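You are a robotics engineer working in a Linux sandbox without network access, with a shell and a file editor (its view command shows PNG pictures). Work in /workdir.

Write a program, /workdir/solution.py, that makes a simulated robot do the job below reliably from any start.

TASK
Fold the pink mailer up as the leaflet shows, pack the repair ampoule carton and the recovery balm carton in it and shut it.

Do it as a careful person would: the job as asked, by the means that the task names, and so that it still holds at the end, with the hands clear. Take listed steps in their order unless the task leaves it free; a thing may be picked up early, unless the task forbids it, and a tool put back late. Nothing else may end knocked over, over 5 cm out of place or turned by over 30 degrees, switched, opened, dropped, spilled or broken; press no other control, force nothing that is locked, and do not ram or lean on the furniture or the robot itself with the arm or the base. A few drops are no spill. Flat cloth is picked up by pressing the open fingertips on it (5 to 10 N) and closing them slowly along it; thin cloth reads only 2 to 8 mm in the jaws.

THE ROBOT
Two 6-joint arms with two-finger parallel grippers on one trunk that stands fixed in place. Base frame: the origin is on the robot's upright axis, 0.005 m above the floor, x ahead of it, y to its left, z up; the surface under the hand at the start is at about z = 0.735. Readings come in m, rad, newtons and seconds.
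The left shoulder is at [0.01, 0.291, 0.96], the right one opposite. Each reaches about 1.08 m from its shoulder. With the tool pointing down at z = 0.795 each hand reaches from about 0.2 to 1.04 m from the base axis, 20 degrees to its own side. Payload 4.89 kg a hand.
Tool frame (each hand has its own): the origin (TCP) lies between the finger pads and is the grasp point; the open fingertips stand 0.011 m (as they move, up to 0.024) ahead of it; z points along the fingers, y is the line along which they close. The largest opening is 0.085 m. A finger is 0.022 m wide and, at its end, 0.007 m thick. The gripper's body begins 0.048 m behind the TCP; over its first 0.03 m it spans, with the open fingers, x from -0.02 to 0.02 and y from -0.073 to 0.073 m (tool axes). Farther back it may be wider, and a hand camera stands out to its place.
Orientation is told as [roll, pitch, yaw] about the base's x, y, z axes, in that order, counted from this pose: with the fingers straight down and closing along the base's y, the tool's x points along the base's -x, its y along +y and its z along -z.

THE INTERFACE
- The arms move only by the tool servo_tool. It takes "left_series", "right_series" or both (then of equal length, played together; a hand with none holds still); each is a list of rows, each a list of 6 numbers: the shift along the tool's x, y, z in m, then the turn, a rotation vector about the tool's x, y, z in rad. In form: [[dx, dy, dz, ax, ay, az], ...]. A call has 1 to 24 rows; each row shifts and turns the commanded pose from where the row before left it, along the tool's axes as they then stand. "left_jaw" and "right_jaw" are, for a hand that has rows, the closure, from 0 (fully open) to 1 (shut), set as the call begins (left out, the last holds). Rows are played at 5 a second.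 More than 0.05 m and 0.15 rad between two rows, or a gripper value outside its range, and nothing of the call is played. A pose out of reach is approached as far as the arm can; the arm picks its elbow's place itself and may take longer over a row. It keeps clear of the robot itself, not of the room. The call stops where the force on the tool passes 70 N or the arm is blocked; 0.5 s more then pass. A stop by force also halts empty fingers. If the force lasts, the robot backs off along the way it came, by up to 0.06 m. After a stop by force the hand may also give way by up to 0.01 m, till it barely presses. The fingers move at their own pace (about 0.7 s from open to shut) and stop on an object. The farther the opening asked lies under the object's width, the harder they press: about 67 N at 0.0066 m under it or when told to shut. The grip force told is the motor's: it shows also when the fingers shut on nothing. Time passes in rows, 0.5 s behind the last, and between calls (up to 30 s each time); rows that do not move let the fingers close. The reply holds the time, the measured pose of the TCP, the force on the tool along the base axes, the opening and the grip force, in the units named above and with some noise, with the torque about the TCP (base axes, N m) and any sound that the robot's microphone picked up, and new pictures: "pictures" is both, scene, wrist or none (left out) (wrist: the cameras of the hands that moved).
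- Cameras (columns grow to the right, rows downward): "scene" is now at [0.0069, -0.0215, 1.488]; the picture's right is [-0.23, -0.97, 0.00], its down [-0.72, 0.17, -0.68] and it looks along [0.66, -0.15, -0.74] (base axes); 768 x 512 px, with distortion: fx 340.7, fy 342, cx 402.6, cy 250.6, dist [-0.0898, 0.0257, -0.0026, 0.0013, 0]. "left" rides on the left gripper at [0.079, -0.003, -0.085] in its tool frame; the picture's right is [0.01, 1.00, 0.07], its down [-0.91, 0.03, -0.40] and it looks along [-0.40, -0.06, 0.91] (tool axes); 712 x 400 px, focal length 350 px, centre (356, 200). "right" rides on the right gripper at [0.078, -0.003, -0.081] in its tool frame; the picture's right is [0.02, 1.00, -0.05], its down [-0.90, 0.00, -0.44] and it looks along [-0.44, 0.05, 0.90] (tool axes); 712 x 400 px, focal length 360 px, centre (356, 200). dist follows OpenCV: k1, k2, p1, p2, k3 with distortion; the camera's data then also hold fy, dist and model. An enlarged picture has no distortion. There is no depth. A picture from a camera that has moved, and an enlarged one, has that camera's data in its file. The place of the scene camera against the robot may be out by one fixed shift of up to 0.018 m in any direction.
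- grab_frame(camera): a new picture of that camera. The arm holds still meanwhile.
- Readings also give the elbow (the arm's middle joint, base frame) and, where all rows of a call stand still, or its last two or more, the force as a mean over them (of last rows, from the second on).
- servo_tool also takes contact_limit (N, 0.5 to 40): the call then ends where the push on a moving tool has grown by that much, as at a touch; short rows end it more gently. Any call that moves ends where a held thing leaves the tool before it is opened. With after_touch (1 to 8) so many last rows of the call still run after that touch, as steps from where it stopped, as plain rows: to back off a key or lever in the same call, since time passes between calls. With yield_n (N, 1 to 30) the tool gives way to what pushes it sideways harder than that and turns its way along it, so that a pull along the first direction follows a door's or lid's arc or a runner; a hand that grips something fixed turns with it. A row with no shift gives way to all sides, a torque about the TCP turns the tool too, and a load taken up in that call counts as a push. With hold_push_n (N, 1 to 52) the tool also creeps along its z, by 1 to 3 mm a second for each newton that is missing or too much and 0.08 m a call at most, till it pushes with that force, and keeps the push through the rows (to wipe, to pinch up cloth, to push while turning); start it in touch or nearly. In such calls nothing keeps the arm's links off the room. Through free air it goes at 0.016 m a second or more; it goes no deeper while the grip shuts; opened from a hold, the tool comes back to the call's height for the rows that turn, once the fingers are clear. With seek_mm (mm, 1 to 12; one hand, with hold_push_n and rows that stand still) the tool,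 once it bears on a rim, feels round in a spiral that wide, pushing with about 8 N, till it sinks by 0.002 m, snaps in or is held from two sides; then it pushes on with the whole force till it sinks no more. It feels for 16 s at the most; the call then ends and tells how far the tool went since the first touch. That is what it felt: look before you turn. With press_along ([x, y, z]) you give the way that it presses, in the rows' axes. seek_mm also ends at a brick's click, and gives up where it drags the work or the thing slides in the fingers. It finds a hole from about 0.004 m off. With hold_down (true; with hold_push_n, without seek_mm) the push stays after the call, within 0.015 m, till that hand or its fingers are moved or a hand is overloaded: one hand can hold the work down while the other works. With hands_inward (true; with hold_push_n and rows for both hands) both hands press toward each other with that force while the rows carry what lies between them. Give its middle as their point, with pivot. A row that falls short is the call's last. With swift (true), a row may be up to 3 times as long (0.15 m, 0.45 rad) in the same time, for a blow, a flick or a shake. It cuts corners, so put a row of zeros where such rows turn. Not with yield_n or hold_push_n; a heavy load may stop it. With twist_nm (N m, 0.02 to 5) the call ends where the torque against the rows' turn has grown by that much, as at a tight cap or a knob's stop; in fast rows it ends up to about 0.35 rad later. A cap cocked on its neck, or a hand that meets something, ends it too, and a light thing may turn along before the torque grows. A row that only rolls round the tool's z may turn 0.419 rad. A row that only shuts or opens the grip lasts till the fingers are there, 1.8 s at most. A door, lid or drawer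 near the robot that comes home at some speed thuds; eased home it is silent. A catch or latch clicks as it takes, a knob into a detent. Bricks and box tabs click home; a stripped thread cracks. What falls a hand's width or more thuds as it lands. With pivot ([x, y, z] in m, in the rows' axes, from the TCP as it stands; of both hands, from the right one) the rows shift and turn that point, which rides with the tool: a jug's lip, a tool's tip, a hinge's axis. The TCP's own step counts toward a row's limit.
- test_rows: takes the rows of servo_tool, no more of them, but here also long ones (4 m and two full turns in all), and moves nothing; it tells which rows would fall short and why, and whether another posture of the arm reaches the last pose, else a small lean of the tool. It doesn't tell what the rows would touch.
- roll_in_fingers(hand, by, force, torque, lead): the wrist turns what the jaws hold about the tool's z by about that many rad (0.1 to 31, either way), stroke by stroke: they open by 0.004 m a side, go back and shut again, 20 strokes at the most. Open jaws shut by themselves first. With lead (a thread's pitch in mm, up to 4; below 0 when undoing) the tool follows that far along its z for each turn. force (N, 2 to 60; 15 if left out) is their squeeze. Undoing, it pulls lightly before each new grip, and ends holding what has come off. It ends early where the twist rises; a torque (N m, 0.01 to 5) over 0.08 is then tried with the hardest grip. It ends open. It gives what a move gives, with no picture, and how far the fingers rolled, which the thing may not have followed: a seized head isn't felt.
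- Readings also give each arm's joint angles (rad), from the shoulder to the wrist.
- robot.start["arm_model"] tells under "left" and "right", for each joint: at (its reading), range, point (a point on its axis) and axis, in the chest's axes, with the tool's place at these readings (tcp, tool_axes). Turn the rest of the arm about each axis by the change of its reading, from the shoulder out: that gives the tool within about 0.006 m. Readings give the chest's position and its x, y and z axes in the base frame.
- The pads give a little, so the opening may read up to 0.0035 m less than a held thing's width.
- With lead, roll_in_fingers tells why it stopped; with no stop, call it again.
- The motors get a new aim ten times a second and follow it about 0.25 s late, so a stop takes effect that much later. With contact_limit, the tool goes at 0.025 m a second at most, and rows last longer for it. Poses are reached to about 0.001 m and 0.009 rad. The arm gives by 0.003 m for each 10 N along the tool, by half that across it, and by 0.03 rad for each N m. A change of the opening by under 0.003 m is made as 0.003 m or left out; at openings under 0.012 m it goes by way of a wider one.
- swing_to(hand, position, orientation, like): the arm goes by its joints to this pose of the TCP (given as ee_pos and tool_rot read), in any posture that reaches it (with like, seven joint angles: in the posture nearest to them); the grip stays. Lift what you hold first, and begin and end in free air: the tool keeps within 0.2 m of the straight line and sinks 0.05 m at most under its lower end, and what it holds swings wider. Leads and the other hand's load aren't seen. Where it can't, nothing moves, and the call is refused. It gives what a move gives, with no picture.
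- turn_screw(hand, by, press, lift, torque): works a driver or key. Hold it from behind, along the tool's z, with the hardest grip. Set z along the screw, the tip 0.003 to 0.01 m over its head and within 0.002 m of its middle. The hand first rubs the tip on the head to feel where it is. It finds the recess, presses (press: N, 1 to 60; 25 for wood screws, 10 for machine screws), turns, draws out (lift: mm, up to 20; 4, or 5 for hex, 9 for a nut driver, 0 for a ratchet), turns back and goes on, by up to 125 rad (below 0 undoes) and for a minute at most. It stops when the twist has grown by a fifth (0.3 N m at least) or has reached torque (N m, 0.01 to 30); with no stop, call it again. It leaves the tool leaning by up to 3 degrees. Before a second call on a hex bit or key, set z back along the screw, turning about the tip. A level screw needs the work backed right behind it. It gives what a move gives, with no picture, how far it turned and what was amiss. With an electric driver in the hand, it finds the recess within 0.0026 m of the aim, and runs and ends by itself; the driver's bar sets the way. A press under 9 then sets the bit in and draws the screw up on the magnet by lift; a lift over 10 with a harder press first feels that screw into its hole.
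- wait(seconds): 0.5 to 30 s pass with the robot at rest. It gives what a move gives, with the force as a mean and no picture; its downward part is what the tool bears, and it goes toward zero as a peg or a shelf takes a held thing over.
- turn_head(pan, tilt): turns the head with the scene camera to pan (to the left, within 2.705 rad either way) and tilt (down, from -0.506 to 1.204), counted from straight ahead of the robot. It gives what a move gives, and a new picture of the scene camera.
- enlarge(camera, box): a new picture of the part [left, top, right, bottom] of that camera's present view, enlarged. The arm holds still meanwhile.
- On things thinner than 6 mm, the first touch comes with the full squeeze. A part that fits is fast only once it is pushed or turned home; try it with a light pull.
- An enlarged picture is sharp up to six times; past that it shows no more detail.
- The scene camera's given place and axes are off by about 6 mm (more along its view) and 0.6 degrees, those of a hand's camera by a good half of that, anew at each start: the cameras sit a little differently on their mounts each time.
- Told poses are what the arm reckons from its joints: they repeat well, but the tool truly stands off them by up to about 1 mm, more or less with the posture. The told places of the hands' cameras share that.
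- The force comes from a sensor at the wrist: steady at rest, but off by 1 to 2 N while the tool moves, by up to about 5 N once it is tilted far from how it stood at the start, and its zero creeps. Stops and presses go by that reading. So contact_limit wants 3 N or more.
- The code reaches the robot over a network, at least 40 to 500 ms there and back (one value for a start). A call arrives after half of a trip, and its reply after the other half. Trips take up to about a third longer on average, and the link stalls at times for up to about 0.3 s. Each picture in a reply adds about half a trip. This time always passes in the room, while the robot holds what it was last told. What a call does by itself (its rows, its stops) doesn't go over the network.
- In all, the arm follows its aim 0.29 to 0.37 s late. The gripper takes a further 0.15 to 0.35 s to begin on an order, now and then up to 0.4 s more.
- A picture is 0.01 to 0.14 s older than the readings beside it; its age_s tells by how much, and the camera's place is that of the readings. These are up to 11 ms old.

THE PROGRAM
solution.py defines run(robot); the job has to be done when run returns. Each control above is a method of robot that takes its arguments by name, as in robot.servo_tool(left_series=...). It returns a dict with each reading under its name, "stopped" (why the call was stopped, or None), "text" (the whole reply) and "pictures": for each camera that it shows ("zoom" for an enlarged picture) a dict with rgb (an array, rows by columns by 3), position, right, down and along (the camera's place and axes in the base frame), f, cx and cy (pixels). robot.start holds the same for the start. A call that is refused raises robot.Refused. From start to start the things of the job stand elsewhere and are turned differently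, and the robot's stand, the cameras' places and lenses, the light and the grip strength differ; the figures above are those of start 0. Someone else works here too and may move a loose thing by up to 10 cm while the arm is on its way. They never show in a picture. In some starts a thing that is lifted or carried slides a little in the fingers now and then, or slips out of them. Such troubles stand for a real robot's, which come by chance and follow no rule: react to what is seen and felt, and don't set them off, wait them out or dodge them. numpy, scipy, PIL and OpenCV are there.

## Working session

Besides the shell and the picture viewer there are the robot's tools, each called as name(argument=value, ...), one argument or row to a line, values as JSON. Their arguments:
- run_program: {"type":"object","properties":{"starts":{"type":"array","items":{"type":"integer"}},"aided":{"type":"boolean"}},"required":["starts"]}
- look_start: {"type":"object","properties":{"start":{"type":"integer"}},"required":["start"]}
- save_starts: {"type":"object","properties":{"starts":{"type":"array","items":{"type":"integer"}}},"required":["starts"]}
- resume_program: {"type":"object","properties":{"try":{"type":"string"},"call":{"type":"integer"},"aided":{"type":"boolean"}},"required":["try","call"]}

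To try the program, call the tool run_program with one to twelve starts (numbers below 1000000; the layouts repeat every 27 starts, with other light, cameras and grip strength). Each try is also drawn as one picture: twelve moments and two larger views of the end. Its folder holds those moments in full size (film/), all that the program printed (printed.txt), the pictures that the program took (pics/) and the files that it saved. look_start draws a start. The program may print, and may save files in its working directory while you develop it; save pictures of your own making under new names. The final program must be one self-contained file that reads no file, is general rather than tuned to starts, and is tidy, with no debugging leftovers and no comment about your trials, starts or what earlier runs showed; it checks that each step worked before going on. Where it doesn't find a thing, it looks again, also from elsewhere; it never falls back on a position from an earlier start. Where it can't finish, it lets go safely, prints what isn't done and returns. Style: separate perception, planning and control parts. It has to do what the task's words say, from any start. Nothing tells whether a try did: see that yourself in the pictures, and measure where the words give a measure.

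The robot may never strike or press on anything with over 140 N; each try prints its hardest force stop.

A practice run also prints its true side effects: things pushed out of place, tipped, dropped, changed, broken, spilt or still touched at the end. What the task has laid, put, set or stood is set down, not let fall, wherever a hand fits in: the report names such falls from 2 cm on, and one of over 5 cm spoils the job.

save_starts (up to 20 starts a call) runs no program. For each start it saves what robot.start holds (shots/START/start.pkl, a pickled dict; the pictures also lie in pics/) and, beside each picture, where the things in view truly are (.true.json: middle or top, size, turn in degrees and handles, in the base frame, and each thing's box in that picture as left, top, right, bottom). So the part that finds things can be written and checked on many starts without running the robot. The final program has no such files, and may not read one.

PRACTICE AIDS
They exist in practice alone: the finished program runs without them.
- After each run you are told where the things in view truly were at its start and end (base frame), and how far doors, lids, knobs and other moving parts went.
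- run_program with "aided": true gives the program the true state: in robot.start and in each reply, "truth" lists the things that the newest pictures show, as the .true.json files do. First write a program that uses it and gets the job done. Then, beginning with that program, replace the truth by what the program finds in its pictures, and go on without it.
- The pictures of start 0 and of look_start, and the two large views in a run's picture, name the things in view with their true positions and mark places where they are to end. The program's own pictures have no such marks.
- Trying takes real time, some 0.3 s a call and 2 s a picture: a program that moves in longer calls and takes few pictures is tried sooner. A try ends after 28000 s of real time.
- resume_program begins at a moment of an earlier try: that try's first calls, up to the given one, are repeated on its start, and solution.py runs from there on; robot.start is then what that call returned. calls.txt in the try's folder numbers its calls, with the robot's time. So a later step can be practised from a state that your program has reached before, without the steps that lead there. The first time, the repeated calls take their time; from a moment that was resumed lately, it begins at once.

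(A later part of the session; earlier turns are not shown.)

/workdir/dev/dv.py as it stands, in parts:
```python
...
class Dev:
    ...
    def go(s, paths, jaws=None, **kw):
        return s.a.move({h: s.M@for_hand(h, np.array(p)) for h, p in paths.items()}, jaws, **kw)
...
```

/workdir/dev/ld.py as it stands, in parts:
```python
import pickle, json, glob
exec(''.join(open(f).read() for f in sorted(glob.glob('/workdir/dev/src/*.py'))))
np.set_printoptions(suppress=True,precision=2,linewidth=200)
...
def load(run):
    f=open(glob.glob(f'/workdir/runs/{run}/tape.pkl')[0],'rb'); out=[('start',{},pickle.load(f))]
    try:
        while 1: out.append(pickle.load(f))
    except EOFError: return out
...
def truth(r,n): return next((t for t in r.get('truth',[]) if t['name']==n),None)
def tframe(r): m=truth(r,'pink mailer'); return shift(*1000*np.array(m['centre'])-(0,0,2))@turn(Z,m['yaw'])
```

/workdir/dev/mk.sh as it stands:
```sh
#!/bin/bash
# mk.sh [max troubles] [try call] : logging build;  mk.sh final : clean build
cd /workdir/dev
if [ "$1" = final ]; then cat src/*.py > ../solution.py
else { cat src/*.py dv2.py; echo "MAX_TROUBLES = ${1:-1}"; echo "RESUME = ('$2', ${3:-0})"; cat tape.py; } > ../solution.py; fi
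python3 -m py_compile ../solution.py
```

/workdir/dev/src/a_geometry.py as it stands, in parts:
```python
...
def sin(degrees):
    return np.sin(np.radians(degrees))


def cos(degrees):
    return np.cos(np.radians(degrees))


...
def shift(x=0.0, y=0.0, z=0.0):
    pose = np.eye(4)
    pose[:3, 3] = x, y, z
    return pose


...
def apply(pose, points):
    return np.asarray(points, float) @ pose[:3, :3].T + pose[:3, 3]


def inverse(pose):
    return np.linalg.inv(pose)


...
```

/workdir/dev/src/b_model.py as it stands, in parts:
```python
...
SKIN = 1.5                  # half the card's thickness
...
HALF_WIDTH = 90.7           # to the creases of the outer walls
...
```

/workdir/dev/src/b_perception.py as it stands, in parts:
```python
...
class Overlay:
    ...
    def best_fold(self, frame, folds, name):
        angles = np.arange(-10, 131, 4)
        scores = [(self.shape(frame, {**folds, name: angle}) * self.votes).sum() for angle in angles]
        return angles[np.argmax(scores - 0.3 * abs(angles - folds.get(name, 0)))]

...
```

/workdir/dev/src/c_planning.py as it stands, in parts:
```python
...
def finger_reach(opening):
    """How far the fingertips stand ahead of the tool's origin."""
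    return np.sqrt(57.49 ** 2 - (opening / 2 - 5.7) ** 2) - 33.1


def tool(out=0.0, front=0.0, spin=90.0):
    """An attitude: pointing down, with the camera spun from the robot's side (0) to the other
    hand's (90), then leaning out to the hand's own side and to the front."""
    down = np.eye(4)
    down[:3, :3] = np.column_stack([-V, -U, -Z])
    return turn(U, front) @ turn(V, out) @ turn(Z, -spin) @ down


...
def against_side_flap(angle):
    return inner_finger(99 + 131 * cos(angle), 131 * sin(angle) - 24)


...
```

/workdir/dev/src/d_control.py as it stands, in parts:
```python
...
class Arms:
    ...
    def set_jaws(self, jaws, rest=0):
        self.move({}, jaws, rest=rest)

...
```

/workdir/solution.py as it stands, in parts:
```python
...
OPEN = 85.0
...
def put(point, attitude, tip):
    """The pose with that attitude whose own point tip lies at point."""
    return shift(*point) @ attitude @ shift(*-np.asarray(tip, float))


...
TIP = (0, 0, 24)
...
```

```bash
cd /workdir/dev && python3 - <<'E'
p='src/b_perception.py'; s=open(p).read()
s=s.replace("angles = np.arange(-10, 131, 4)","angles = np.arange(-10, 91 if name == \"lid\" else 131, 4)")
open(p,'w').write(s)
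E
./mk.sh 0; ls /workdir/runs | tail -5
```

```text
028_start0
029_start0
030_start1
030_start11
030_start6
```

run_program(
  starts=[0],
  aided=true,
)

```text
start 0: the program crashed; ended at 87 s after 43 calls; force stops 0; side effects: none; picture: runs/031_start0/film.png
truly, at the start (base frame, m): pink mailer middle [0.665, -0.172, 0.736], turned -99.0 degrees; repair ampoule carton middle [0.768, 0.091, 0.744], turned -83.0 degrees; pink mailer inside top [0.669, -0.173, 0.738], turned -99.0 degrees; recovery balm carton middle [0.621, -0.568, 0.744], turned -71.0 degrees; pink mailer left front ear middle [0.601, -0.049, 0.736], turned to -0.0 degrees (shut 90.0, open 0.0); pink mailer left inner wall middle [0.697, 0.017, 0.736], turned to 0.0 degrees (shut 90.0, open 0.0); pink mailer left wall top middle [0.691, -0.017, 0.736], turned to 0.0 degrees (shut 90.0, open 0.0); pink mailer left outer wall middle [0.685, -0.051, 0.736], turned to -0.0 degrees (shut 90.0, open 0.0); pink mailer right inner wall middle [0.634, -0.361, 0.736], turned to 0.0 degrees (shut 90.0, open 0.0); pink mailer right wall top middle [0.639, -0.328, 0.736], turned to 0.0 degrees (shut 90.0, open 0.0); pink mailer front wall middle [0.581, -0.158, 0.736], turned to 0.0 degrees (shut 90.0, open 0.0); pink mailer right outer wall middle [0.645, -0.293, 0.736], turned to -0.0 degrees (shut 90.0, open 0.0); pink mailer right front ear middle [0.564, -0.268, 0.736], turned to -0.0 degrees (shut 90.0, open 0.0); pink mailer left back ear middle [0.767, -0.076, 0.736], turned to 0.0 degrees (shut 90.0, open 0.0); pink mailer right back ear middle [0.73, -0.296, 0.736], turned to 0.0 degrees (shut 90.0, open 0.0); pink mailer right lid wing middle [0.816, -0.301, 0.736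], turned to 0.0 degrees (shut 90.0, open 0.0)
truly, at the end (base frame, m): pink mailer middle [0.604, -0.172, 0.736], turned -101.0 degrees; repair ampoule carton middle [0.768, 0.091, 0.744], turned -83.0 degrees; pink mailer inside top [0.608, -0.173, 0.738], turned -101.0 degrees; recovery balm carton middle [0.621, -0.568, 0.744], turned -71.0 degrees; pink mailer left inner wall middle [0.642, 0.016, 0.736], turned to 0.0 degrees (shut 90.0, open 0.0); pink mailer right inner wall middle [0.566, -0.36, 0.736], turned to -0.0 degrees (shut 90.0, open 0.0); pink mailer left wall top middle [0.635, -0.018, 0.736], turned to 0.1 degrees (shut 90.0, open 0.0); pink mailer right wall top middle [0.573, -0.326, 0.736], turned to 0.1 degrees (shut 90.0, open 0.0); pink mailer left lid wing middle [0.723, -0.091, 0.842], turned to 0.0 degrees (shut 90.0, open 0.0); pink mailer right lid wing middle [0.676, -0.29, 0.845], turned to 19.0 degrees (shut 90.0, open 0.0); pink mailer left outer wall middle [0.628, -0.052, 0.736], turned to 0.0 degrees (shut 90.0, open 0.0); pink mailer right outer wall middle [0.58, -0.292, 0.736], turned to 0.0 degrees (shut 90.0, open 0.0); pink mailer right front ear middle [0.5, -0.265, 0.737], turned to 0.0 degrees (shut 90.0, open 0.0); pink mailer left front ear middle [0.544, -0.046, 0.737], turned to 1.3 degrees (shut 90.0, open 0.0); pink mailer left back ear middle [0.692, -0.076, 0.763], turned to -1.4 degrees (shut 90.0, open 0.0); pink mailer right back ear middle [0.648, -0.294, 0.763], turned to -1.4 degrees (shut 90.0, open 0.0)
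truly, parts that move: pink mailer left front ear turns from 90 (shut) to 0 (open) degrees: -0 at the start, -0 to 2.3 on the way, 1.3 at the end; pink mailer left inner wall turns from 90 (shut) to 0 (open) degrees: 0 at the start, 0 to 0 on the way, 0 at the end; pink mailer left wall top turns from 90 (shut) to 0 (open) degrees: 0 at the start, 0 to 0.1 on the way, 0.1 at the end; pink mailer left outer wall turns from 90 (shut) to 0 (open) degrees: -0 at the start, -0 to 0.5 on the way, 0 at the end; pink mailer right inner wall turns from 90 (shut) to 0 (open) degrees: 0 at the start, 0 to 0 on the way, -0 at the end; pink mailer right wall top turns from 90 (shut) to 0 (open) degrees: 0 at the start, 0 to 0.1 on the way, 0.1 at the end; pink mailer front wall turns from 90 (shut) to 0 (open) degrees: 0 at the start, -3.5 to 2.4 on the way, 1.2 at the end; pink mailer right outer wall turns from 90 (shut) to 0 (open) degrees: -0 at the start, -0.1 to 0.4 on the way, 0 at the end
Traceback (most recent call last):
  File "solution.py", line 1282, in run
    _run(Tape(robot, *RESUME))
    ~~~~^^^^^^^^^^^^^^^^^^^^^^
  File "solution.py", line 1251, in run
    with suppress(KeyboardInterrupt): _run0(_Spy(robot))
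                                      ~~~~~^^^^^^^^^^^^^
  File "solution.py", line 1180, in run
    step()
    ~~~~^^
  File "solution.py", line 965, in raise_back_wall
    self.look("back", "right wing")
    ~~~~~~~~~^^^^^^^^^^^^^^^^^^^^^^
  File "solution.py", line 1237, in _look2
    try: _look(self, *c)
         ~~~~~^^^^^^^^^^
  File "solution.py", line 830, in look
    fit = find_mailer(view, self.frame, self.folds, creases)
  File "solution.py", line 352, in find_mailer
    springy += ["lid", "tuck", "left wing", "right wing"] * (folds.get("back", 0) > 15)
               ~~~~~~~~~~~~~~~~~~~~~~~~~~~~~~~~~~~~~~~~~~~^~~~~~~~~~~~~~~~~~~~~~~~~~~~~
TypeError: can't multiply sequence by non-int of type 'numpy.bool'
```

```bash
cd /workdir/dev && cat ../runs/031_start0/log.txt; tail -3 ../runs/031_start0/calls.txt; python3 - <<'E'
p='src/b_perception.py'; s=open(p).read()
s=s.replace("""    springy += ["lid", "tuck", "left wing", "right wing"] * (folds.get("back", 0) > 15)
""","""    if folds.get("back", 0) > 15:
        springy += ["lid", "tuck", "left wing", "right wing"]
""")
open(p,'w').write(s)
E
./mk.sh 0 031_start0 43
```

```text
2 survey:11 l1,0,2 w0 r0,0,0 w0  @6,-8,-4 y-0.5 
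3 survey:13 l1,1,2 w0  @6,-8,-4 y-0.5 !STOP row 9 (left hand): the force on the tool changed by as much
4 survey:13 r0,0,2 w0  @6,-8,-4 y-0.5 !STOP row 9 (right hand): the force on the tool changed by as muc
5 survey:16 l0,1,1 w0 r0,0,-1 w0  @6,-8,1 y-0.5 
6 survey:20 l0,0,0 w85 r0,0,0 w85  @6,-8,1 y-0.5 
9 survey:20 l1,0,2 w85 r0,0,-1 w85  @6,-7,1 y-0.5 
12 survey:20 l0,1,1 w85 r0,0,0 w85  @6,-7,1 y-0.5 
16 lide_to_edge:9 l0,1,1 w0 r0,0,0 w0  @2,1,1 y0.0 
17 press_down:2 l0,0,1 w0 r0,0,0 w0  @2,1,1 y0.0 
18 press_down:4 l0,-1,7 w0 r0,-1,6 w0  @2,1,1 y0.0 
19 press_down:14 l0,-1,9 w0 r0,-1,7 w0  @2,1,1 y0.0 
20 press_down:14 l0,1,9 w0 r0,-1,8 w0  @2,1,1 y0.0 
21 lide_to_edge:14 l-1,2,8 w0 r0,3,8 w0  @14,-54,1 y-3.1 
22 lide_to_edge:15 l1,1,0 w0 r0,0,-1 w0  @14,-55,1 y-3.1 
23 park:6 l1,1,1 w0 r0,0,0 w0  @2,1,1 y0.3 
24 LOOK {}  @2,1,1 y0.0
25 se_back_wall:4 l-1,-3,4 w0 r-1,0,0 w0  @2,1,1 y-0.0 
26 se_back_wall:6 l-1,-4,5 w0 r-1,0,0 w0 FW=-4 @2,-7,34 y0.0 t26 
27 se_back_wall:7 l-1,-4,5 w0 r-1,0,0 w0  @2,-8,33 y-0.1 t26 
28 se_back_wall:8 l-1,-3,3 w0  @2,-3,21 y-0.3 t13 
29 se_back_wall:9 l-1,-4,3 w0  @1,-3,21 y-0.3 t13 
30 se_back_wall:10 l-2,-2,9 w0 BW=8 FW=2 L=3 RWg=11 @1,-4,10 y1.1 t8 
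31 press_down:2 l-2,-3,9 w0  @1,-3,9 y1.0 t7 
32 press_down:4 l-1,-1,14 w0 BW=11 RWg=28 @1,-3,3 y1.0 t2 
33 press_down:14 l-5,-9,25 w0 RWg=33 @1,-2,1 y1.3 
34 press_down:14 l-1,-5,29 w0  @1,-2,1 y1.3 
35 press_down:14 l-3,-2,29 w0  @1,-2,1 y1.3 
36 press_down:14 l-1,-5,31 w0  @1,-2,1 y1.3 
37 se_back_wall:13 l-1,-4,31 w0 r-1,0,0 w0 BW=98 RWg=24 @1,1,1 y1.3 
38 se_back_wall:13 l-1,-5,31 w0 r-1,0,0 w0 BW=88 @1,1,1 y1.3 
39 se_back_wall:13 l-1,-4,31 w0 r-1,0,0 w0 BW=78 RWg=21 @1,1,1 y1.3 
40 se_back_wall:13 l-1,-4,31 w0 r-1,0,0 w0 BW=73 @1,1,1 y1.3 
41 se_back_wall:14 l-1,-3,3 w0 r-1,0,0 w0 BW=66 @0,-2,1 y1.4 
42 park:6 l1,1,1 w0 r0,0,0 w0  @1,-2,1 y1.3 
43 LOOK {'back': 70, 'right wing': 20}  @1,-2,1 y1.3
41 82.5 s servo_tool
42 86.5 s servo_tool
43 86.6 s enlarge
```

resume_program(
  try="031_start0",
  call=43,
  aided=true,
)

```text
start 0: the program ran to its end; ended at 270 s after 77 calls; force stops 0; side effects: none; picture: runs/032_start0/film.png
truly, at the start (base frame, m): pink mailer middle [0.665, -0.172, 0.736], turned -99.0 degrees; repair ampoule carton middle [0.768, 0.091, 0.744], turned -83.0 degrees; pink mailer inside top [0.669, -0.173, 0.738], turned -99.0 degrees; recovery balm carton middle [0.621, -0.568, 0.744], turned -71.0 degrees; pink mailer left front ear middle [0.601, -0.049, 0.736], turned to -0.0 degrees (shut 90.0, open 0.0); pink mailer left inner wall middle [0.697, 0.017, 0.736], turned to 0.0 degrees (shut 90.0, open 0.0); pink mailer left wall top middle [0.691, -0.017, 0.736], turned to 0.0 degrees (shut 90.0, open 0.0); pink mailer left outer wall middle [0.685, -0.051, 0.736], turned to -0.0 degrees (shut 90.0, open 0.0); pink mailer right inner wall middle [0.634, -0.361, 0.736], turned to 0.0 degrees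 (shut 90.0, open 0.0); pink mailer right wall top middle [0.639, -0.328, 0.736], turned to 0.0 degrees (shut 90.0, open 0.0); pink mailer front wall middle [0.581, -0.158, 0.736], turned to 0.0 degrees (shut 90.0, open 0.0); pink mailer right outer wall middle [0.645, -0.293, 0.736], turned to -0.0 degrees (shut 90.0, open 0.0); pink mailer right front ear middle [0.564, -0.268, 0.736], turned to -0.0 degrees (shut 90.0, open 0.0); pink mailer left back ear middle [0.767, -0.076, 0.736], turned to 0.0 degrees (shut 90.0, open 0.0); pink mailer right back ear middle [0.73, -0.296, 0.736], turned to 0.0 degrees (shut 90.0, open 0.0); pink mailer right lid wing middle [0.816, -0.301, 0.736], turned to 0.0 degrees (shut 90.0, open 0.0)
truly, at the end (base frame, m): pink mailer middle [0.635, -0.178, 0.736], turned -101.0 degrees; repair ampoule carton middle [0.768, 0.091, 0.744], turned -83.0 degrees; pink mailer inside top [0.639, -0.179, 0.738], turned -101.0 degrees; recovery balm carton middle [0.621, -0.568, 0.744], turned -71.0 degrees; pink mailer right inner wall middle [0.602, -0.349, 0.793], turned to 1.3 degrees (shut 90.0, open 0.0); pink mailer left inner wall middle [0.672, 0.007, 0.76], turned to 1.2 degrees (shut 90.0, open 0.0); pink mailer right wall top middle [0.607, -0.322, 0.773], turned to 1.3 degrees (shut 90.0, open 0.0); pink mailer left wall top middle [0.666, -0.025, 0.751], turned to 1.2 degrees (shut 90.0, open 0.0); pink mailer right front ear middle [0.567, -0.261, 0.774], turned to 72.6 degrees (shut 90.0, open 0.0); pink mailer left front ear middle [0.603, -0.075, 0.774], turned to 70.8 degrees (shut 90.0, open 0.0); pink mailer right outer wall middle [0.613, -0.293, 0.754], turned to 33.3 degrees (shut 90.0, open 0.0); pink mailer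 left outer wall middle [0.659, -0.059, 0.743], turned to 12.8 degrees (shut 90.0, open 0.0); pink mailer right lid wing middle [0.713, -0.298, 0.843], turned to 9.7 degrees (shut 90.0, open 0.0); pink mailer left lid wing middle [0.756, -0.097, 0.841], turned to 0.0 degrees (shut 90.0, open 0.0); pink mailer right back ear middle [0.662, -0.282, 0.773], turned to 67.3 degrees (shut 90.0, open 0.0); pink mailer left back ear middle [0.701, -0.091, 0.772], turned to 63.1 degrees (shut 90.0, open 0.0)
truly, parts that move: pink mailer left front ear turns from 90 (shut) to 0 (open) degrees: -0 at the start, -0 to 92.3 on the way, 70.8 at the end; pink mailer left inner wall turns from 90 (shut) to 0 (open) degrees: 0 at the start, 0 to 7.7 on the way, 1.2 at the end; pink mailer left wall top turns from 90 (shut) to 0 (open) degrees: 0 at the start, 0 to 9.2 on the way, 1.2 at the end; pink mailer left outer wall turns from 90 (shut) to 0 (open) degrees: -0 at the start, -0 to 91.3 on the way, 12.8 at the end; pink mailer right inner wall turns from 90 (shut) to 0 (open) degrees: 0 at the start, 0 to 7.9 on the way, 1.3 at the end; pink mailer right wall top turns from 90 (shut) to 0 (open) degrees: 0 at the start, 0 to 9.4 on the way, 1.3 at the end; pink mailer front wall turns from 90 (shut) to 0 (open) degrees: 0 at the start, -3.5 to 90.1 on the way, 90.1 at the end; pink mailer right outer wall turns from 90 (shut) to 0 (open) degrees: -0 at the start, -0.1 to 91.9 on the way, 33.3 at the end
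Trouble trying to lock the left inner wall: the left outer crease stands at 14 degrees
at call 120
```

```bash
cd /workdir/dev && cat > lg.sh <<'E'
#!/bin/bash
# lg.sh run from [to]
awk -v a=${2:-0} -v b=${3:-9999} '$1>=a && $1<=b' /workdir/runs/$1*/log.txt
E
chmod +x lg.sh; ./lg.sh 032 43
```

```text
43 LOOK {'back': 66, 'right wing': 18}  @2,0,1 y0.1
44 hold:8 l0,-2,4 w30  @2,0,1 y0.1 
45 hold:9 l0,-2,3 w30  @2,0,1 y0.1 
46 hold:10 l0,-2,6 w3 FW=-1 @2,0,1 y0.1 
47 hold:16 l2,1,4 w3 BW=61 FW=89 L=0 @3,1,1 y-0.3 
48 e_front_wall:2 l1,2,6 w3  @2,1,1 y0.2 
49 carry:2 l1,0,4 w3  @3,30,1 y0.1 
50 LOOK {'back': 60, 'front': 91}  @2,1,1 y0.1
51 fold_ears:4 l0,-1,10 w3 r0,0,0 w0 RBE=3 @2,1,1 y0.2 
52 fold_ears:5 r0,0,0 w0 RBE=88 @2,1,1 y0.2 
53 fold_ears:5 r-1,0,0 w0 RBE=67 @2,1,1 y0.2 
54 fold_ears:4 l1,1,6 w3 r-1,0,0 w0  @2,1,1 y0.2 
55 fold_ears:5 l2,0,8 w3 r0,0,0 w0 RFE=86 @2,1,1 y0.2 
56 fold_ears:5 l1,1,6 w3 r-1,0,0 w0 RFE=73 @2,1,1 y0.2 
58 park:6 l1,1,8 w3 r0,0,0 w0  @2,1,1 y0.2 
59 LOOK {'back': 58, 'lid': 0}  @2,1,1 y-0.0
60 hold:8 l2,2,6 w3 r-1,0,0 w30  @2,1,1 y-0.0 
61 hold:9 l2,2,6 w3 r-1,0,0 w30  @2,1,1 y-0.0 
62 hold:10 l2,0,6 w3 r0,1,0 w3  @2,0,1 y-0.1 
63 let_go:3 l1,1,2 w30  @2,0,1 y0.1 
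64 park:6 l1,1,1 w30  @2,1,1 y0.1 
65 fold_ears:4 l1,1,2 w0  @2,0,1 y0.1 
66 fold_ears:5 l1,1,2 w0 LBE=86 @2,1,1 y0.1 
67 fold_ears:5 l1,1,2 w0 LBE=67 @2,1,1 y0.1 
68 fold_ears:4 l1,1,2 w0  @2,1,1 y0.1 
69 fold_ears:5 l1,1,2 w0 LFE=84 @2,1,1 y0.1 
70 fold_ears:5 l2,1,2 w0 LFE=71 @2,1,1 y0.2 
72 park:6 l1,1,0 w0  @2,1,1 y0.2 
73 LOOK {'back': 57}  @2,0,1 y0.2
74 e_outer_wall:13 l1,1,2 w85  @2,1,1 y0.2 
75 e_outer_wall:14 l1,1,2 w85 r-1,1,0 w3 FW=82 ROW=6 @3,0,17 y0.0 t9 
76 e_outer_wall:15 l1,2,2 w85  @3,0,17 y0.0 t9 
77 e_outer_wall:16 r0,1,1 w3 FW=65 LIW=3 LOW=7 LWT=4 ROW=1 @3,1,1 y-0.5 
78 e_outer_wall:17 l-1,2,2 w85 LBE=92 LFE=92 LIW=8 LOW=91 LWT=9 @3,1,1 y-0.4 
79 e_outer_wall:18 l1,1,2 w85 BW=58 LBE=67 LFE=71 LIW=1 LOW=43 LWT=1 @2,0,1 y-0.0 
80 e_outer_wall:19 r0,0,2 w3 FW=89 LFE=83 LOW=35 @2,1,1 y-0.1 
81 park:6 l0,1,0 w85  @2,1,1 y-0.2 
82 LOOK {'back': 55, 'left outer': 35}  @2,1,1 y0.0
83 hold:8 l1,2,2 w30  @2,1,1 y0.0 
84 hold:9 l2,1,2 w30  @2,1,1 y0.0 
85 hold:10 l3,1,2 w3  @1,1,1 y-0.0 
86 let_go:3 r-1,0,0 w30  @2,1,1 y-0.1 
87 park:6 r0,0,0 w30  @2,1,1 y0.1 
88 e_outer_wall:13 r-1,0,1 w85  @2,1,1 y-0.1 
89 e_outer_wall:14 l2,1,3 w3 r-1,0,0 w85  @0,1,15 y-0.2 t9 
90 e_outer_wall:15 r0,0,0 w85  @0,1,15 y-0.2 t9 
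91 e_outer_wall:16 l0,1,3 w3 FW=64 LFE=71 RIW=3 ROW=7 RWT=4 @1,1,1 y0.3 
92 e_outer_wall:17 r1,0,0 w85 RBE=93 RFE=94 RIW=8 ROW=92 RWT=9 @1,1,2 y0.0 
93 e_outer_wall:18 r0,0,0 w85 RBE=67 RFE=72 RIW=1 ROW=43 RWT=1 @1,1,1 y0.0 
94 e_outer_wall:19 l1,1,3 w3 FW=89 LFE=83 RFE=84 ROW=36 @1,2,1 y0.4 
95 park:6 r0,0,0 w85  @1,2,1 y0.4 
96 LOOK {'back': 55, 'right outer': 37}  @2,1,1 y0.3
97 k_inner_wall:8 r0,0,1 w26  @2,1,1 y0.3 
98 k_inner_wall:9 r0,0,14 w26 BW=85 LFE=78 LOW=18 L=-3 RBE=80 RWg=6 @2,1,1 y0.3 
99 let_go:3 l1,1,2 w30 r0,0,14 w26  @2,1,1 y0.4 
100 park:6 l1,1,1 w30 r0,0,13 w26  @2,1,1 y0.3 
101 k_inner_wall:13 l0,0,0 w48 r0,-1,13 w27 RWg=3 ROW=34 @2,2,1 y0.4 
102 k_inner_wall:14 l0,0,1 w48 r0,-1,13 w27 LOW=15 @2,2,1 y0.3 
103 k_inner_wall:17 l0,0,1 w29 r0,0,12 w27 LFE=84 @2,2,1 y0.3 
104 k_inner_wall:17 l0,0,0 w26 r0,-1,12 w27  @2,2,1 y0.3 
105 k_inner_wall:17 l0,0,0 w20 r0,0,12 w27  @2,2,1 y0.3 
106 k_inner_wall:17 l1,1,0 w14 r0,0,12 w27  @2,2,1 y0.4 
107 k_inner_wall:17 l0,0,0 w14 r0,0,12 w27  @2,2,1 y0.3 
108 k_inner_wall:17 l0,1,0 w6 r0,0,12 w27  @2,2,1 y0.4 
109 k_inner_wall:21 l0,0,1 w6 r0,0,12 w27  @2,2,1 y0.4 
110 k_inner_wall:21 l0,0,1 w6 r0,0,12 w27  @2,2,1 y0.3 
111 k_inner_wall:21 l0,0,1 w6 r0,0,12 w27  @2,2,1 y0.3 
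112 k_inner_wall:21 l-1,-2,8 w6 r0,0,11 w27 LOW=3 @2,2,1 y0.3 
113 k_inner_wall:21 l-3,-5,20 w6 r0,0,11 w27 LOW=0 @2,2,1 y0.3 
114 k_inner_wall:21 l-4,-9,32 w7 r0,0,10 w27  @2,2,1 y0.3 
115 k_inner_wall:22 l0,0,0 w6 r0,-1,11 w27 LBE=64 LOW=13 @2,2,1 y0.4 
116 k_inner_wall:23 l0,0,0 w26 r0,-1,12 w27 LFE=77 @2,2,1 y0.4 
117 k_inner_wall:24 l0,0,0 w26 r0,0,11 w27  @2,2,1 y0.3 
118 k_inner_wall:29 r0,0,0 w26 LFE=71 RBE=67 RFE=73 RWg=10 @2,2,1 y0.4 
119 park:6 l1,1,1 w26 r-1,0,0 w26  @2,2,1 y0.4 
120 LOOK {'back': 61, 'left outer': 14}  @1,1,1 y0.2
120 TROUBLE the left outer crease stands at 14 degrees
```

```bash
cd /workdir/dev && cat > rp.py <<'E'
import glob
def rep(old,new,n=1):
    hits=[p for p in glob.glob('/workdir/dev/src/*.py') if old in open(p).read()]
    assert len(hits)==1 or (n==0 and hits),(len(hits),old)
    for p in hits:
        s=open(p).read(); assert n==0 or s.count(old)==n,(s.count(old),old); open(p,'w').write(s.replace(old,new))
E
python3 - <<'E'
from rp import rep
rep('''def scoop(u, height):
    """The lower finger of the open hand as a shovel."""
    return put((u, 0, height), tool(45, spin=0), (0, -OPEN / 2, finger_reach(OPEN)))


def under_side_flap(angle):
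    return scoop(HALF_WIDTH + 112 * cos(angle) + SKIN * sin(angle), SKIN + 112 * sin(angle))
''','''LOWER_PAD, UPPER_NAIL = (0, -OPEN / 2, finger_reach(OPEN)), (0, PAD, TIP[2])


def scoop(u, height, blade=LOWER_PAD):
    """A fingertip as a shovel: the lower one of the open hand, or the upper one of the shut hand."""
    return put((u, 0, height), tool(45, spin=0), blade)


def under_side_flap(angle, radius=112.0, blade=LOWER_PAD):
    return scoop(HALF_WIDTH + radius * cos(angle) + SKIN * sin(angle), SKIN + radius * sin(angle), blade)
''')
rep('''        outside = shift(30) @ against_side_flap(28)
        self.go({side: [shift(z=100) @ outside, outside, *arc(against_side_flap, 27, 90)]}, {side: ROLL_GAP})
''','''        lifting = partial(under_side_flap, radius=107, blade=UPPER_NAIL)
        self.go({side: [shift(45, 0, 100) @ lifting(7), shift(40) @ lifting(7), lifting(7), *arc(lifting, 7, 50)]},
                {side: SHUT})
        self.arms.set_jaws({side: ROLL_GAP})
        self.go({side: arc(against_side_flap, 58, 90)})
''')
E
./mk.sh 0 032_start0 100; grep -c . ../runs/032_start0/calls.txt; head -3 ../runs/032_start0/calls.txt
```

```text
120
1 0.1 s grab_frame
2 4.1 s servo_tool
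3 6.4 s servo_tool
```

resume_program(
  try="032_start0",
  call=100,
  aided=true,
)

```text
start 0: the program ran to its end; ended at 279 s after 21 calls; force stops 0; side effects: care box left side is still touched; care box left inner is still touched; picture: runs/033_start0/film.png
truly, at the start (base frame, m): pink mailer middle [0.665, -0.172, 0.736], turned -99.0 degrees; repair ampoule carton middle [0.768, 0.091, 0.744], turned -83.0 degrees; pink mailer inside top [0.669, -0.173, 0.738], turned -99.0 degrees; recovery balm carton middle [0.621, -0.568, 0.744], turned -71.0 degrees; pink mailer left front ear middle [0.601, -0.049, 0.736], turned to -0.0 degrees (shut 90.0, open 0.0); pink mailer left inner wall middle [0.697, 0.017, 0.736], turned to 0.0 degrees (shut 90.0, open 0.0); pink mailer left wall top middle [0.691, -0.017, 0.736], turned to 0.0 degrees (shut 90.0, open 0.0); pink mailer left outer wall middle [0.685, -0.051, 0.736], turned to -0.0 degrees (shut 90.0, open 0.0); pink mailer right inner wall middle [0.634, -0.361, 0.736], turned to 0.0 degrees (shut 90.0, open 0.0); pink mailer right wall top middle [0.639, -0.328, 0.736], turned to 0.0 degrees (shut 90.0, open 0.0); pink mailer front wall middle [0.581, -0.158, 0.736], turned to 0.0 degrees (shut 90.0, open 0.0); pink mailer right outer wall middle [0.645, -0.293, 0.736], turned to -0.0 degrees (shut 90.0, open 0.0); pink mailer right front ear middle [0.564, -0.268, 0.736], turned to -0.0 degrees (shut 90.0, open 0.0); pink mailer left back ear middle [0.767, -0.076, 0.736], turned to 0.0 degrees (shut 90.0, open 0.0); pink mailer right back ear middle [0.73, -0.296, 0.736], turned to 0.0 degrees (shut 90.0, open 0.0); pink mailer right lid wing middle [0.816, -0.301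, 0.736], turned to 0.0 degrees (shut 90.0, open 0.0)
truly, at the end (base frame, m): pink mailer middle [0.582, 0.092, 0.837], turned -121.0 degrees; repair ampoule carton middle [0.768, 0.091, 0.744], turned -83.0 degrees; pink mailer inside top [0.586, 0.09, 0.836], turned -121.0 degrees; recovery balm carton middle [0.621, -0.568, 0.744], turned -71.0 degrees; pink mailer left wall top middle [0.64, 0.124, 0.925], turned to 73.7 degrees (shut 90.0, open 0.0); pink mailer left outer wall middle [0.633, 0.144, 0.901], turned to 87.5 degrees (shut 90.0, open 0.0); pink mailer left front ear middle [0.601, 0.148, 0.918], turned to 88.9 degrees (shut 90.0, open 0.0); pink mailer left inner wall middle [0.623, 0.115, 0.899], turned to 60.2 degrees (shut 90.0, open 0.0); pink mailer left back ear middle [0.661, 0.132, 0.884], turned to 88.9 degrees (shut 90.0, open 0.0); pink mailer left lid wing middle [0.722, 0.086, 0.933], turned to 0.0 degrees (shut 90.0, open 0.0); pink mailer front wall middle [0.54, 0.088, 0.888], turned to 80.6 degrees (shut 90.0, open 0.0); pink mailer back wall middle [0.64, 0.06, 0.832], turned to 80.6 degrees (shut 90.0, open 0.0); pink mailer lid middle [0.674, 0.007, 0.888], turned to -1.3 degrees (shut 90.0, open 0.0); pink mailer tuck flap middle [0.708, -0.043, 0.941], turned to -0.0 degrees (shut 90.0, open 0.0); pink mailer right front ear middle [0.516, 0.008, 0.838], turned to 72.3 degrees (shut 90.0, open 0.0); pink mailer right back ear middle [0.577, -0.01, 0.802], turned to 68.9 degrees (shut 90.0, open 0.0)
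truly, parts that move: pink mailer left front ear turns from 90 (shut) to 0 (open) degrees: -0 at the start, -0 to 92.3 on the way, 88.9 at the end; pink mailer left inner wall turns from 90 (shut) to 0 (open) degrees: 0 at the start, 0 to 76.7 on the way, 60.2 at the end; pink mailer left wall top turns from 90 (shut) to 0 (open) degrees: 0 at the start, 0 to 98.4 on the way, 73.7 at the end; pink mailer left outer wall turns from 90 (shut) to 0 (open) degrees: -0 at the start, -0 to 91.3 on the way, 87.5 at the end; pink mailer right inner wall turns from 90 (shut) to 0 (open) degrees: 0 at the start, 0 to 7.9 on the way, 1.2 at the end; pink mailer right wall top turns from 90 (shut) to 0 (open) degrees: 0 at the start, 0 to 9.4 on the way, 1.1 at the end; pink mailer front wall turns from 90 (shut) to 0 (open) degrees: 0 at the start, -0.6 to 90.1 on the way, 80.6 at the end; pink mailer right outer wall turns from 90 (shut) to 0 (open) degrees: -0 at the start, -0 to 91.9 on the way, 25.8 at the end
Trouble trying to lock the left inner wall: the left outer crease stands at 50 degrees
at call 121
```

```bash
cd /workdir/dev && ./lg.sh 033 101
```

```text
101 k_inner_wall:13 l-1,1,2 w0 r2,2,13 w26 LIW=9 LOW=24 LWT=10 RBE=90 RFE=95 RWg=12 ROW=34 @3,1,16 y0.4 t10 
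102 k_inner_wall:15 l1,1,1 w48 r2,0,11 w27 LIW=2 LOW=41 LWT=2 @4,1,17 y0.4 t10 
103 k_inner_wall:16 l-1,0,1 w48 r0,0,8 w27 LBE=89 LFE=89 LOW=84 LWT=5 RBE=83 RFE=88 RWg=6 @2,1,5 y0.4 t2 
104 k_inner_wall:17 l4,1,6 w50 r-1,0,8 w27 LIW=62 LOW=90 LWT=98 @4,1,1 y0.4 
105 k_inner_wall:20 l2,0,8 w43 r0,0,8 w27 LIW=66 LWT=96 RBE=79 RFE=85 @0,1,1 y0.9 
106 k_inner_wall:20 l2,-2,23 w43 r-1,0,7 w27  @-1,1,1 y0.3 
107 k_inner_wall:20 l8,-1,19 w43 r-1,0,7 w27  @-2,1,1 y0.3 
108 k_inner_wall:20 l6,1,11 w42 r-2,1,7 w26 RBE=73 ROW=26 @-7,1,1 y0.0 
109 k_inner_wall:20 l2,1,5 w42 r-2,-1,8 w26 LIW=69 RWg=3 @-7,1,1 y-0.1 
110 k_inner_wall:20 l4,0,5 w42 r-1,0,7 w26 LWT=93 RBE=70 ROW=23 @-9,0,1 y-0.3 
111 k_inner_wall:24 l1,1,20 w42 r-1,0,8 w26 RFE=82 @-10,0,1 y-0.1 
112 k_inner_wall:24 l0,-5,28 w42 r0,0,7 w26  @-10,1,1 y-0.3 
113 k_inner_wall:24 l-1,-9,37 w42 r0,0,6 w26 LIW=73 @-10,1,1 y-0.3 
114 k_inner_wall:24 l-2,-11,51 w42 r0,-1,7 w26 LWT=89 @-10,1,1 y-0.3 
115 k_inner_wall:25 l4,4,17 w42 r0,-1,8 w26 LIW=76 @-10,1,1 y-0.3 
116 k_inner_wall:26 l0,1,1 w42 r0,-1,9 w26  @-10,1,1 y-0.1 
117 k_inner_wall:27 l-2,1,1 w25 LIW=62 LWT=83 RWg=10 ROW=26 @-18,0,26 y0.4 t16 
118 k_inner_wall:32 r0,0,0 w26 BW=82 FW=82 RFE=72 @-16,0,25 y0.2 t15 
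119 park:6 l1,0,0 w25 r0,0,0 w26 LWT=78 @-60,-18,48 y-1.8 t27 !STOP row 3 (left hand): the held thing left the tool; the comman
120 park:6 l1,1,0 w26 r0,1,0 w26 LWT=74 @-249,-102,102 y-12.2 t40 
121 LOOK {'left outer': 50}  @32,-66,102 y19.1 t40
121 TROUBLE the left outer crease stands at 50 degrees
```

```bash
cd /workdir/dev && ls ../runs/033_start0/film; python3 - <<'E'
from ld import *
T=load('033_start0')
for i in range(102,118):
    n,k,r=T[i]; print(i,k.get('left_jaw'),len(k.get('left_series',[])),r['left_width'],r['left_grasp_force'],r['left_force'],r['left_moment'],r['left_ee_pos'],r['time_s'])
E
grep -n -i -A14 "inner" ../runs/026_start0/printed.txt | head -50
```

```text
00_86s.png
01_100s.png
02_108s.png
03_125s.png
04_142s.png
05_166s.png
06_176s.png
07_198s.png
08_220s.png
09_248s.png
10_262s.png
11_279s.png
102 0.43529411764705883 1 0.048 0.1 [1.1, -1.3, 1.4] [0.28, 0.13, -0.06] [0.6696, 0.003, 0.8295] 245.7
103 None 10 0.048 0.0 [0.1, 1.4, 0.6] [-0.11, 0.04, 0.01] [0.6592, -0.0499, 0.857] 248.4
104 None 16 0.0504 2.5 [-0.1, -4.3, 5.6] [-0.03, 0.08, 0.05] [0.6494, -0.1012, 0.7839] 252.3
105 0.6588235294117647 2 0.0432 56.1 [0.0, -1.8, 7.6] [0.26, 0.64, 0.18] [0.6495, -0.1005, 0.7833] 254.0
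106 0.6941176470588235 6 0.0429 55.6 [-2.5, -1.2, 23.0] [0.2, -0.13, 0.1] [0.6507, -0.1, 0.7836] 255.9
107 0.7647058823529411 3 0.0429 55.4 [-3.0, -7.5, 19.3] [0.2, -1.1, -0.08] [0.6513, -0.0991, 0.7838] 257.2
108 0.8352941176470589 5 0.0423 55.7 [-0.1, -5.8, 11.4] [0.56, -0.27, 0.08] [0.6512, -0.0941, 0.7842] 259.0
109 0.8352941176470589 3 0.0423 55.5 [0.8, -2.7, 4.8] [-0.24, 0.69, 0.21] [0.6513, -0.0938, 0.7838] 260.3
110 0.9176470588235294 3 0.0423 55.6 [-1.0, -3.6, 4.9] [-0.45, -0.2, -0.1] [0.6513, -0.0914, 0.7838] 261.6
111 None 4 0.0423 55.4 [0.8, -1.5, 19.7] [-0.06, 0.87, -0.15] [0.6523, -0.0909, 0.7838] 263.1
112 None 4 0.0423 55.5 [-5.2, 1.0, 28.0] [-0.15, -0.18, 0.01] [0.6527, -0.0909, 0.7838] 264.7
113 None 4 0.0423 55.6 [-9.1, 2.6, 37.0] [-0.33, -1.08, 0.22] [0.6528, -0.0909, 0.7836] 266.2
114 None 4 0.0423 56.0 [-10.7, 3.8, 51.4] [0.41, 0.51, -0.11] [0.6528, -0.0914, 0.7833] 267.7
115 None 3 0.042 55.6 [3.4, -4.3, 17.2] [0.09, 0.62, -0.01] [0.653, -0.0908, 0.7835] 269.0
116 0.6941176470588235 1 0.042 54.9 [1.1, -0.7, 1.4] [-0.02, 0.68, 0.29] [0.653, -0.0907, 0.7838] 270.8
117 None 2 0.0252 2.5 [1.1, 1.4, 1.0] [0.05, 0.02, 0.03] [0.651, -0.0929, 0.8441] 272.6
```

```bash
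cd /workdir/dev && python3 - <<'E'
from ld import *
T=load('033_start0')
for i in (104,105,110,116):
    n,k,r=T[i]; F=tframe(r); I=inverse(F)
    print(i,'tcp',apply(I,1000*np.array(r['left_ee_pos'])),r['left_tool_rot'])
    for nm in ('left outer wall','left wall top','left inner wall'):
        t=truth(r,'pink mailer '+nm); print('  ',nm,t['now'],apply(I,1000*np.array(t['centre'])),apply(I,1000*np.array(t['pivot'])))
im=cv2.imread('/workdir/runs/033_start0/film/10_262s.png'); print(im.shape)
E
cat f2.py | sed -n '/def inner_wall/,$p'; grep -n "LIW" ../runs/026_start0/printed.txt | head -30
```

```text
104 tcp [-80.29   0.08  49.9 ] [-0.005, -0.007, -0.201]
   left outer wall 89.8 [-90.61  -0.29  34.  ] [-90.61  -0.29   2.  ]
   left wall top 98.4 [-87.47  -0.7   65.  ] [-90.61  -0.29  65.  ]
   left inner wall 61.5 [-73.35   0.    35.  ] [-84.34  -1.11  64.  ]
105 tcp [-76.88  -0.17  49.3 ] [-0.005, -0.005, -0.196]
   left outer wall 89.1 [-91.4   -1.47  34.  ] [-90.42  -1.28   2.  ]
   left wall top 95.6 [-88.45  -0.89  65.  ] [-91.4   -1.47  65.  ]
   left inner wall 66.4 [-75.12  -1.36  35.  ] [-85.32  -1.3   65.  ]
110 tcp [-77.34   0.23  49.8 ] [0.002, -0.017, -0.2]
   left outer wall 89.1 [-91.98  -0.13  34.  ] [-91.01   0.08   2.  ]
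   left wall top 92.9 [-88.84  -0.48  65.  ] [-91.98  -0.13  65.  ]
   left inner wall 70.1 [-75.71   0.26  35.  ] [-85.91   0.14  65.  ]
116 tcp [-76.98  -0.01  49.8 ] [-0.005, -0.023, -0.203]
   left outer wall 89.0 [-90.8  -0.9  34. ] [-90.8  -0.9   2. ]
   left wall top 88.2 [-87.86  -0.27  66.  ] [-91.98  -0.13  65.  ]
   left inner wall 76.7 [-76.48  -0.92  36.  ] [-84.72  -0.63  66.  ]
(400, 640, 3)
def inner_wall(d, W):
    w = 48; R = tool(0, spin=0); ball = (0, w/2+5, finger_reach(w)-5)
    up = lambda a: put((99+131*cos(a), 0, 131*sin(a)-24), R, ball)
    d.go({W: [shift(30,0,100)@up(30), shift(30)@up(30)]}, {W: w})
    d.go({W: [up(x) for x in sweep(29, 90)]}); d.show('up')
    over = lambda f: put((90.7-7*sin(f/2)-34*sin(f)+8.5*cos(f), 0, 64.5+7*cos(f/2)+34*cos(f)+8.5*sin(f)), R, ball)
    pinch = lambda w, z, out=0: put((92.7, 0, z), tool(out, spin=0), (0,-w/2,finger_reach(w)))
    d.go({W: [*[over(x) for x in sweep(0, 110, 10)], shift(10)@pinch(w, 26)]}, step=7); d.show('down')
    for w, z, out in ((29, 24, 0), (26, 15, 0), (20, 15, 1), (14, 20, 2), (14, 22, -1), (7, 22, -1), (7,16,-1), (7,10,-1), (7,4,-1), (7,-2,-1), (7,15,-1)):
        d.go({W: pinch(w, z, out)}, {W: w}, step=2, rest=1); d.show(f'pinch{w}')
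1:92 snap : BW=84 FW=90 LFE=90 LIW=1 LOW=42 LWT=1 L=-3 RBE=89 RFE=85 RIW=1 RWing=9 ROW=37 RWT=1 @-0,1,-0 y0.2 t0
3:96 up: lF-1,0,1 w48.0 rF0,-0,10 w26.1 LIW=3 LOW=88 LWT=4 RBE=90 RFE=86 RWing=7 @0,1,-0 y0.2 t0
4:97 down: lF1,0,2 w48.3 rF-0,-0,9 w26.1 BW=85 LIW=54 LOW=90 LWT=95 @1,1,-0 y0.2 t0
5:98 pinch29: lF-0,0,1 w29.7 rF0,-0,9 w26.7 LIW=60 LOW=89 @1,1,-0 y0.2 t0
6:99 pinch26: lF-0,-1,8 w25.2 rF0,-0,9 w26.7 LIW=65 LWT=96 L=-4 RBE=92 RFE=88 RWing=6 @1,1,-0 y0.2 t0
7:100 pinch20: lF1,2,7 w21.9 rF0,0,9 w26.7 LIW=78 LWT=87 @1,1,-0 y0.2 t0
8:101 pinch14: lF3,0,0 w12.3 rF-0,-0,9 w26.7 FW=91 LIW=107 LWT=70 @2,1,-0 y0.6 t0
10:103 pinch7: lF4,1,-0 w9.6 rF-1,-0,9 w26.7 LIW=110 LOW=90 RFE=86 @1,1,1 y0.2 t1
13:106 pinch7: lF-0,-8,31 w9.6 rF-1,-0,8 w26.7 LIW=108 LWT=72 @0,1,-0 y0.2 t0
15:107 pinch7: lF-2,-12,41 w9.6 rF-1,-0,7 w26.4 LIW=99 LWT=81 @0,1,-0 y0.2 t0
17:111 open: lF0,0,0 w0.0 rF-0,-1,9 w26.7 LIW=97 RWing=4 @0,1,-0 y0.2 t0
19:113 top60: lF0,-3,16 w0.0 rF-1,-0,8 w26.7 LIW=92 LWT=88 @0,1,-0 y0.2 t0
20:114 top54: lF-0,-6,25 w0.0 rF-1,-1,7 w26.7 LIW=86 LWT=94 @0,1,-0 y0.2 t0
22:120 holding: lF-1,-3,3 w9.6 rF-0,-0,0 w25.5 LIW=88 L=-2 RBE=80 RFE=85 RWing=11 @1,-0,-0 y0.0 t0
49:156 snap : BW=90 FW=90 LIW=88 LOW=90 LWT=92 RFE=90 RIW=86 RWing=11 ROW=90 RWT=93 @42,-1,-0 y-9.4 t0
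52:168 snap : LIW=88 LOW=90 LWT=92 RBE=90 RFE=90 RIW=86 RWing=11 ROW=90 RWT=93 @4,5,-0 y-13.2 t0
59:178 placed: rF1,-1,8 w38.7 FW=90 LIW=89 LWT=91 L=38 RIW=89 RWing=19 RWT=90 @-140,-24,20 y8.0 t21
60:179 snap : FW=90 LIW=89 LWT=91 L=38 RBE=90 RFE=90 RIW=89 RWing=19 ROW=90 RWT=90 @-140,-24,21 y8.0 t21
62:183 snap : BW=89 FW=90 LIW=89 LOW=90 LWT=91 L=15 RFE=90 RIW=89 RWing=15 RWT=90 @-137,-22,-0 y12.8 t0
```

View /workdir/runs/033_start0/film/10_262s.png

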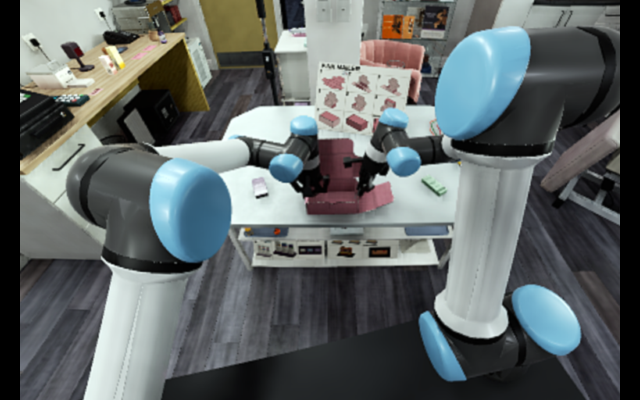

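```bash
cd /workdir/dev && cat > ../solution.py <<'E'
def run(robot):
    robot.grab_frame(camera='left'); robot.grab_frame(camera='right')
    robot.enlarge(camera='scene', box=[340,190,470,277])
E

```

```text
(no output)
```

resume_program(
  try="033_start0",
  call=105,
  aided=true,
)

```text
start 0: the program ran to its end; ended at 254 s after 3 calls; force stops 0; side effects: care box right front ear is still touched; care box right back ear is still touched; care box left side is still touched; care box left inner is still touched; care box right dust is still touched; picture: runs/034_start0/film.png
truly, at the start (base frame, m): pink mailer middle [0.665, -0.172, 0.736], turned -99.0 degrees; repair ampoule carton middle [0.768, 0.091, 0.744], turned -83.0 degrees; pink mailer inside top [0.669, -0.173, 0.738], turned -99.0 degrees; recovery balm carton middle [0.621, -0.568, 0.744], turned -71.0 degrees; pink mailer left front ear middle [0.601, -0.049, 0.736], turned to -0.0 degrees (shut 90.0, open 0.0); pink mailer left inner wall middle [0.697, 0.017, 0.736], turned to 0.0 degrees (shut 90.0, open 0.0); pink mailer left wall top middle [0.691, -0.017, 0.736], turned to 0.0 degrees (shut 90.0, open 0.0); pink mailer left outer wall middle [0.685, -0.051, 0.736], turned to -0.0 degrees (shut 90.0, open 0.0); pink mailer right inner wall middle [0.634, -0.361, 0.736], turned to 0.0 degrees (shut 90.0, open 0.0); pink mailer right wall top middle [0.639, -0.328, 0.736], turned to 0.0 degrees (shut 90.0, open 0.0); pink mailer front wall middle [0.581, -0.158, 0.736], turned to 0.0 degrees (shut 90.0, open 0.0); pink mailer right outer wall middle [0.645, -0.293, 0.736], turned to -0.0 degrees (shut 90.0, open 0.0); pink mailer right front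 ear middle [0.564, -0.268, 0.736], turned to -0.0 degrees (shut 90.0, open 0.0); pink mailer left back ear middle [0.767, -0.076, 0.736], turned to 0.0 degrees (shut 90.0, open 0.0); pink mailer right back ear middle [0.73, -0.296, 0.736], turned to 0.0 degrees (shut 90.0, open 0.0); pink mailer right lid wing middle [0.816, -0.301, 0.736], turned to 0.0 degrees (shut 90.0, open 0.0)
truly, at the end (base frame, m): pink mailer middle [0.635, -0.175, 0.736], turned -101.0 degrees; repair ampoule carton middle [0.768, 0.091, 0.744], turned -83.0 degrees; pink mailer inside top [0.638, -0.176, 0.738], turned -101.0 degrees; recovery balm carton middle [0.621, -0.568, 0.744], turned -71.0 degrees; pink mailer left inner wall middle [0.649, -0.102, 0.769], turned to 66.6 degrees (shut 90.0, open 0.0); pink mailer left wall top middle [0.651, -0.089, 0.799], turned to 95.4 degrees (shut 90.0, open 0.0); pink mailer left outer wall middle [0.652, -0.086, 0.768], turned to 89.1 degrees (shut 90.0, open 0.0); pink mailer left front ear middle [0.621, -0.084, 0.766], turned to 89.4 degrees (shut 90.0, open 0.0); pink mailer right back ear middle [0.65, -0.272, 0.768], turned to 78.6 degrees (shut 90.0, open 0.0); pink mailer right front ear middle [0.588, -0.258, 0.766], turned to 84.6 degrees (shut 90.0, open 0.0); pink mailer right outer wall middle [0.613, -0.291, 0.754], turned to 33.7 degrees (shut 90.0, open 0.0); pink mailer right wall top middle [0.607, -0.319, 0.773], turned to 1.2 degrees (shut 90.0, open 0.0); pink mailer right lid wing middle [0.679, -0.288, 0.851], turned to 4.8 degrees (shut 90.0, open 0.0); pink mailer right inner wall middle [0.602, -0.346, 0.793], turned to 1.3 degrees (shut 90.0, open 0.0); pink mailer front wall middle [0.582, -0.165, 0.767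], turned to 90.1 degrees (shut 90.0, open 0.0); pink mailer back wall middle [0.69, -0.186, 0.768], turned to 85.4 degrees (shut 90.0, open 0.0)
truly, parts that move: pink mailer left front ear turns from 90 (shut) to 0 (open) degrees: -0 at the start, -0 to 89.4 on the way, 89.4 at the end; pink mailer left inner wall turns from 90 (shut) to 0 (open) degrees: 0 at the start, 0 to 66.6 on the way, 66.6 at the end; pink mailer left wall top turns from 90 (shut) to 0 (open) degrees: 0 at the start, 0 to 95.6 on the way, 95.4 at the end; pink mailer left outer wall turns from 90 (shut) to 0 (open) degrees: -0 at the start, -0 to 89.8 on the way, 89.1 at the end; pink mailer right inner wall turns from 90 (shut) to 0 (open) degrees: 0 at the start, 0 to 1.3 on the way, 1.3 at the end; pink mailer right wall top turns from 90 (shut) to 0 (open) degrees: 0 at the start, 0 to 1.3 on the way, 1.2 at the end; pink mailer front wall turns from 90 (shut) to 0 (open) degrees: 0 at the start, 0 to 90.2 on the way, 90.1 at the end; pink mailer right outer wall turns from 90 (shut) to 0 (open) degrees: -0 at the start, -0 to 33.8 on the way, 33.7 at the end
```

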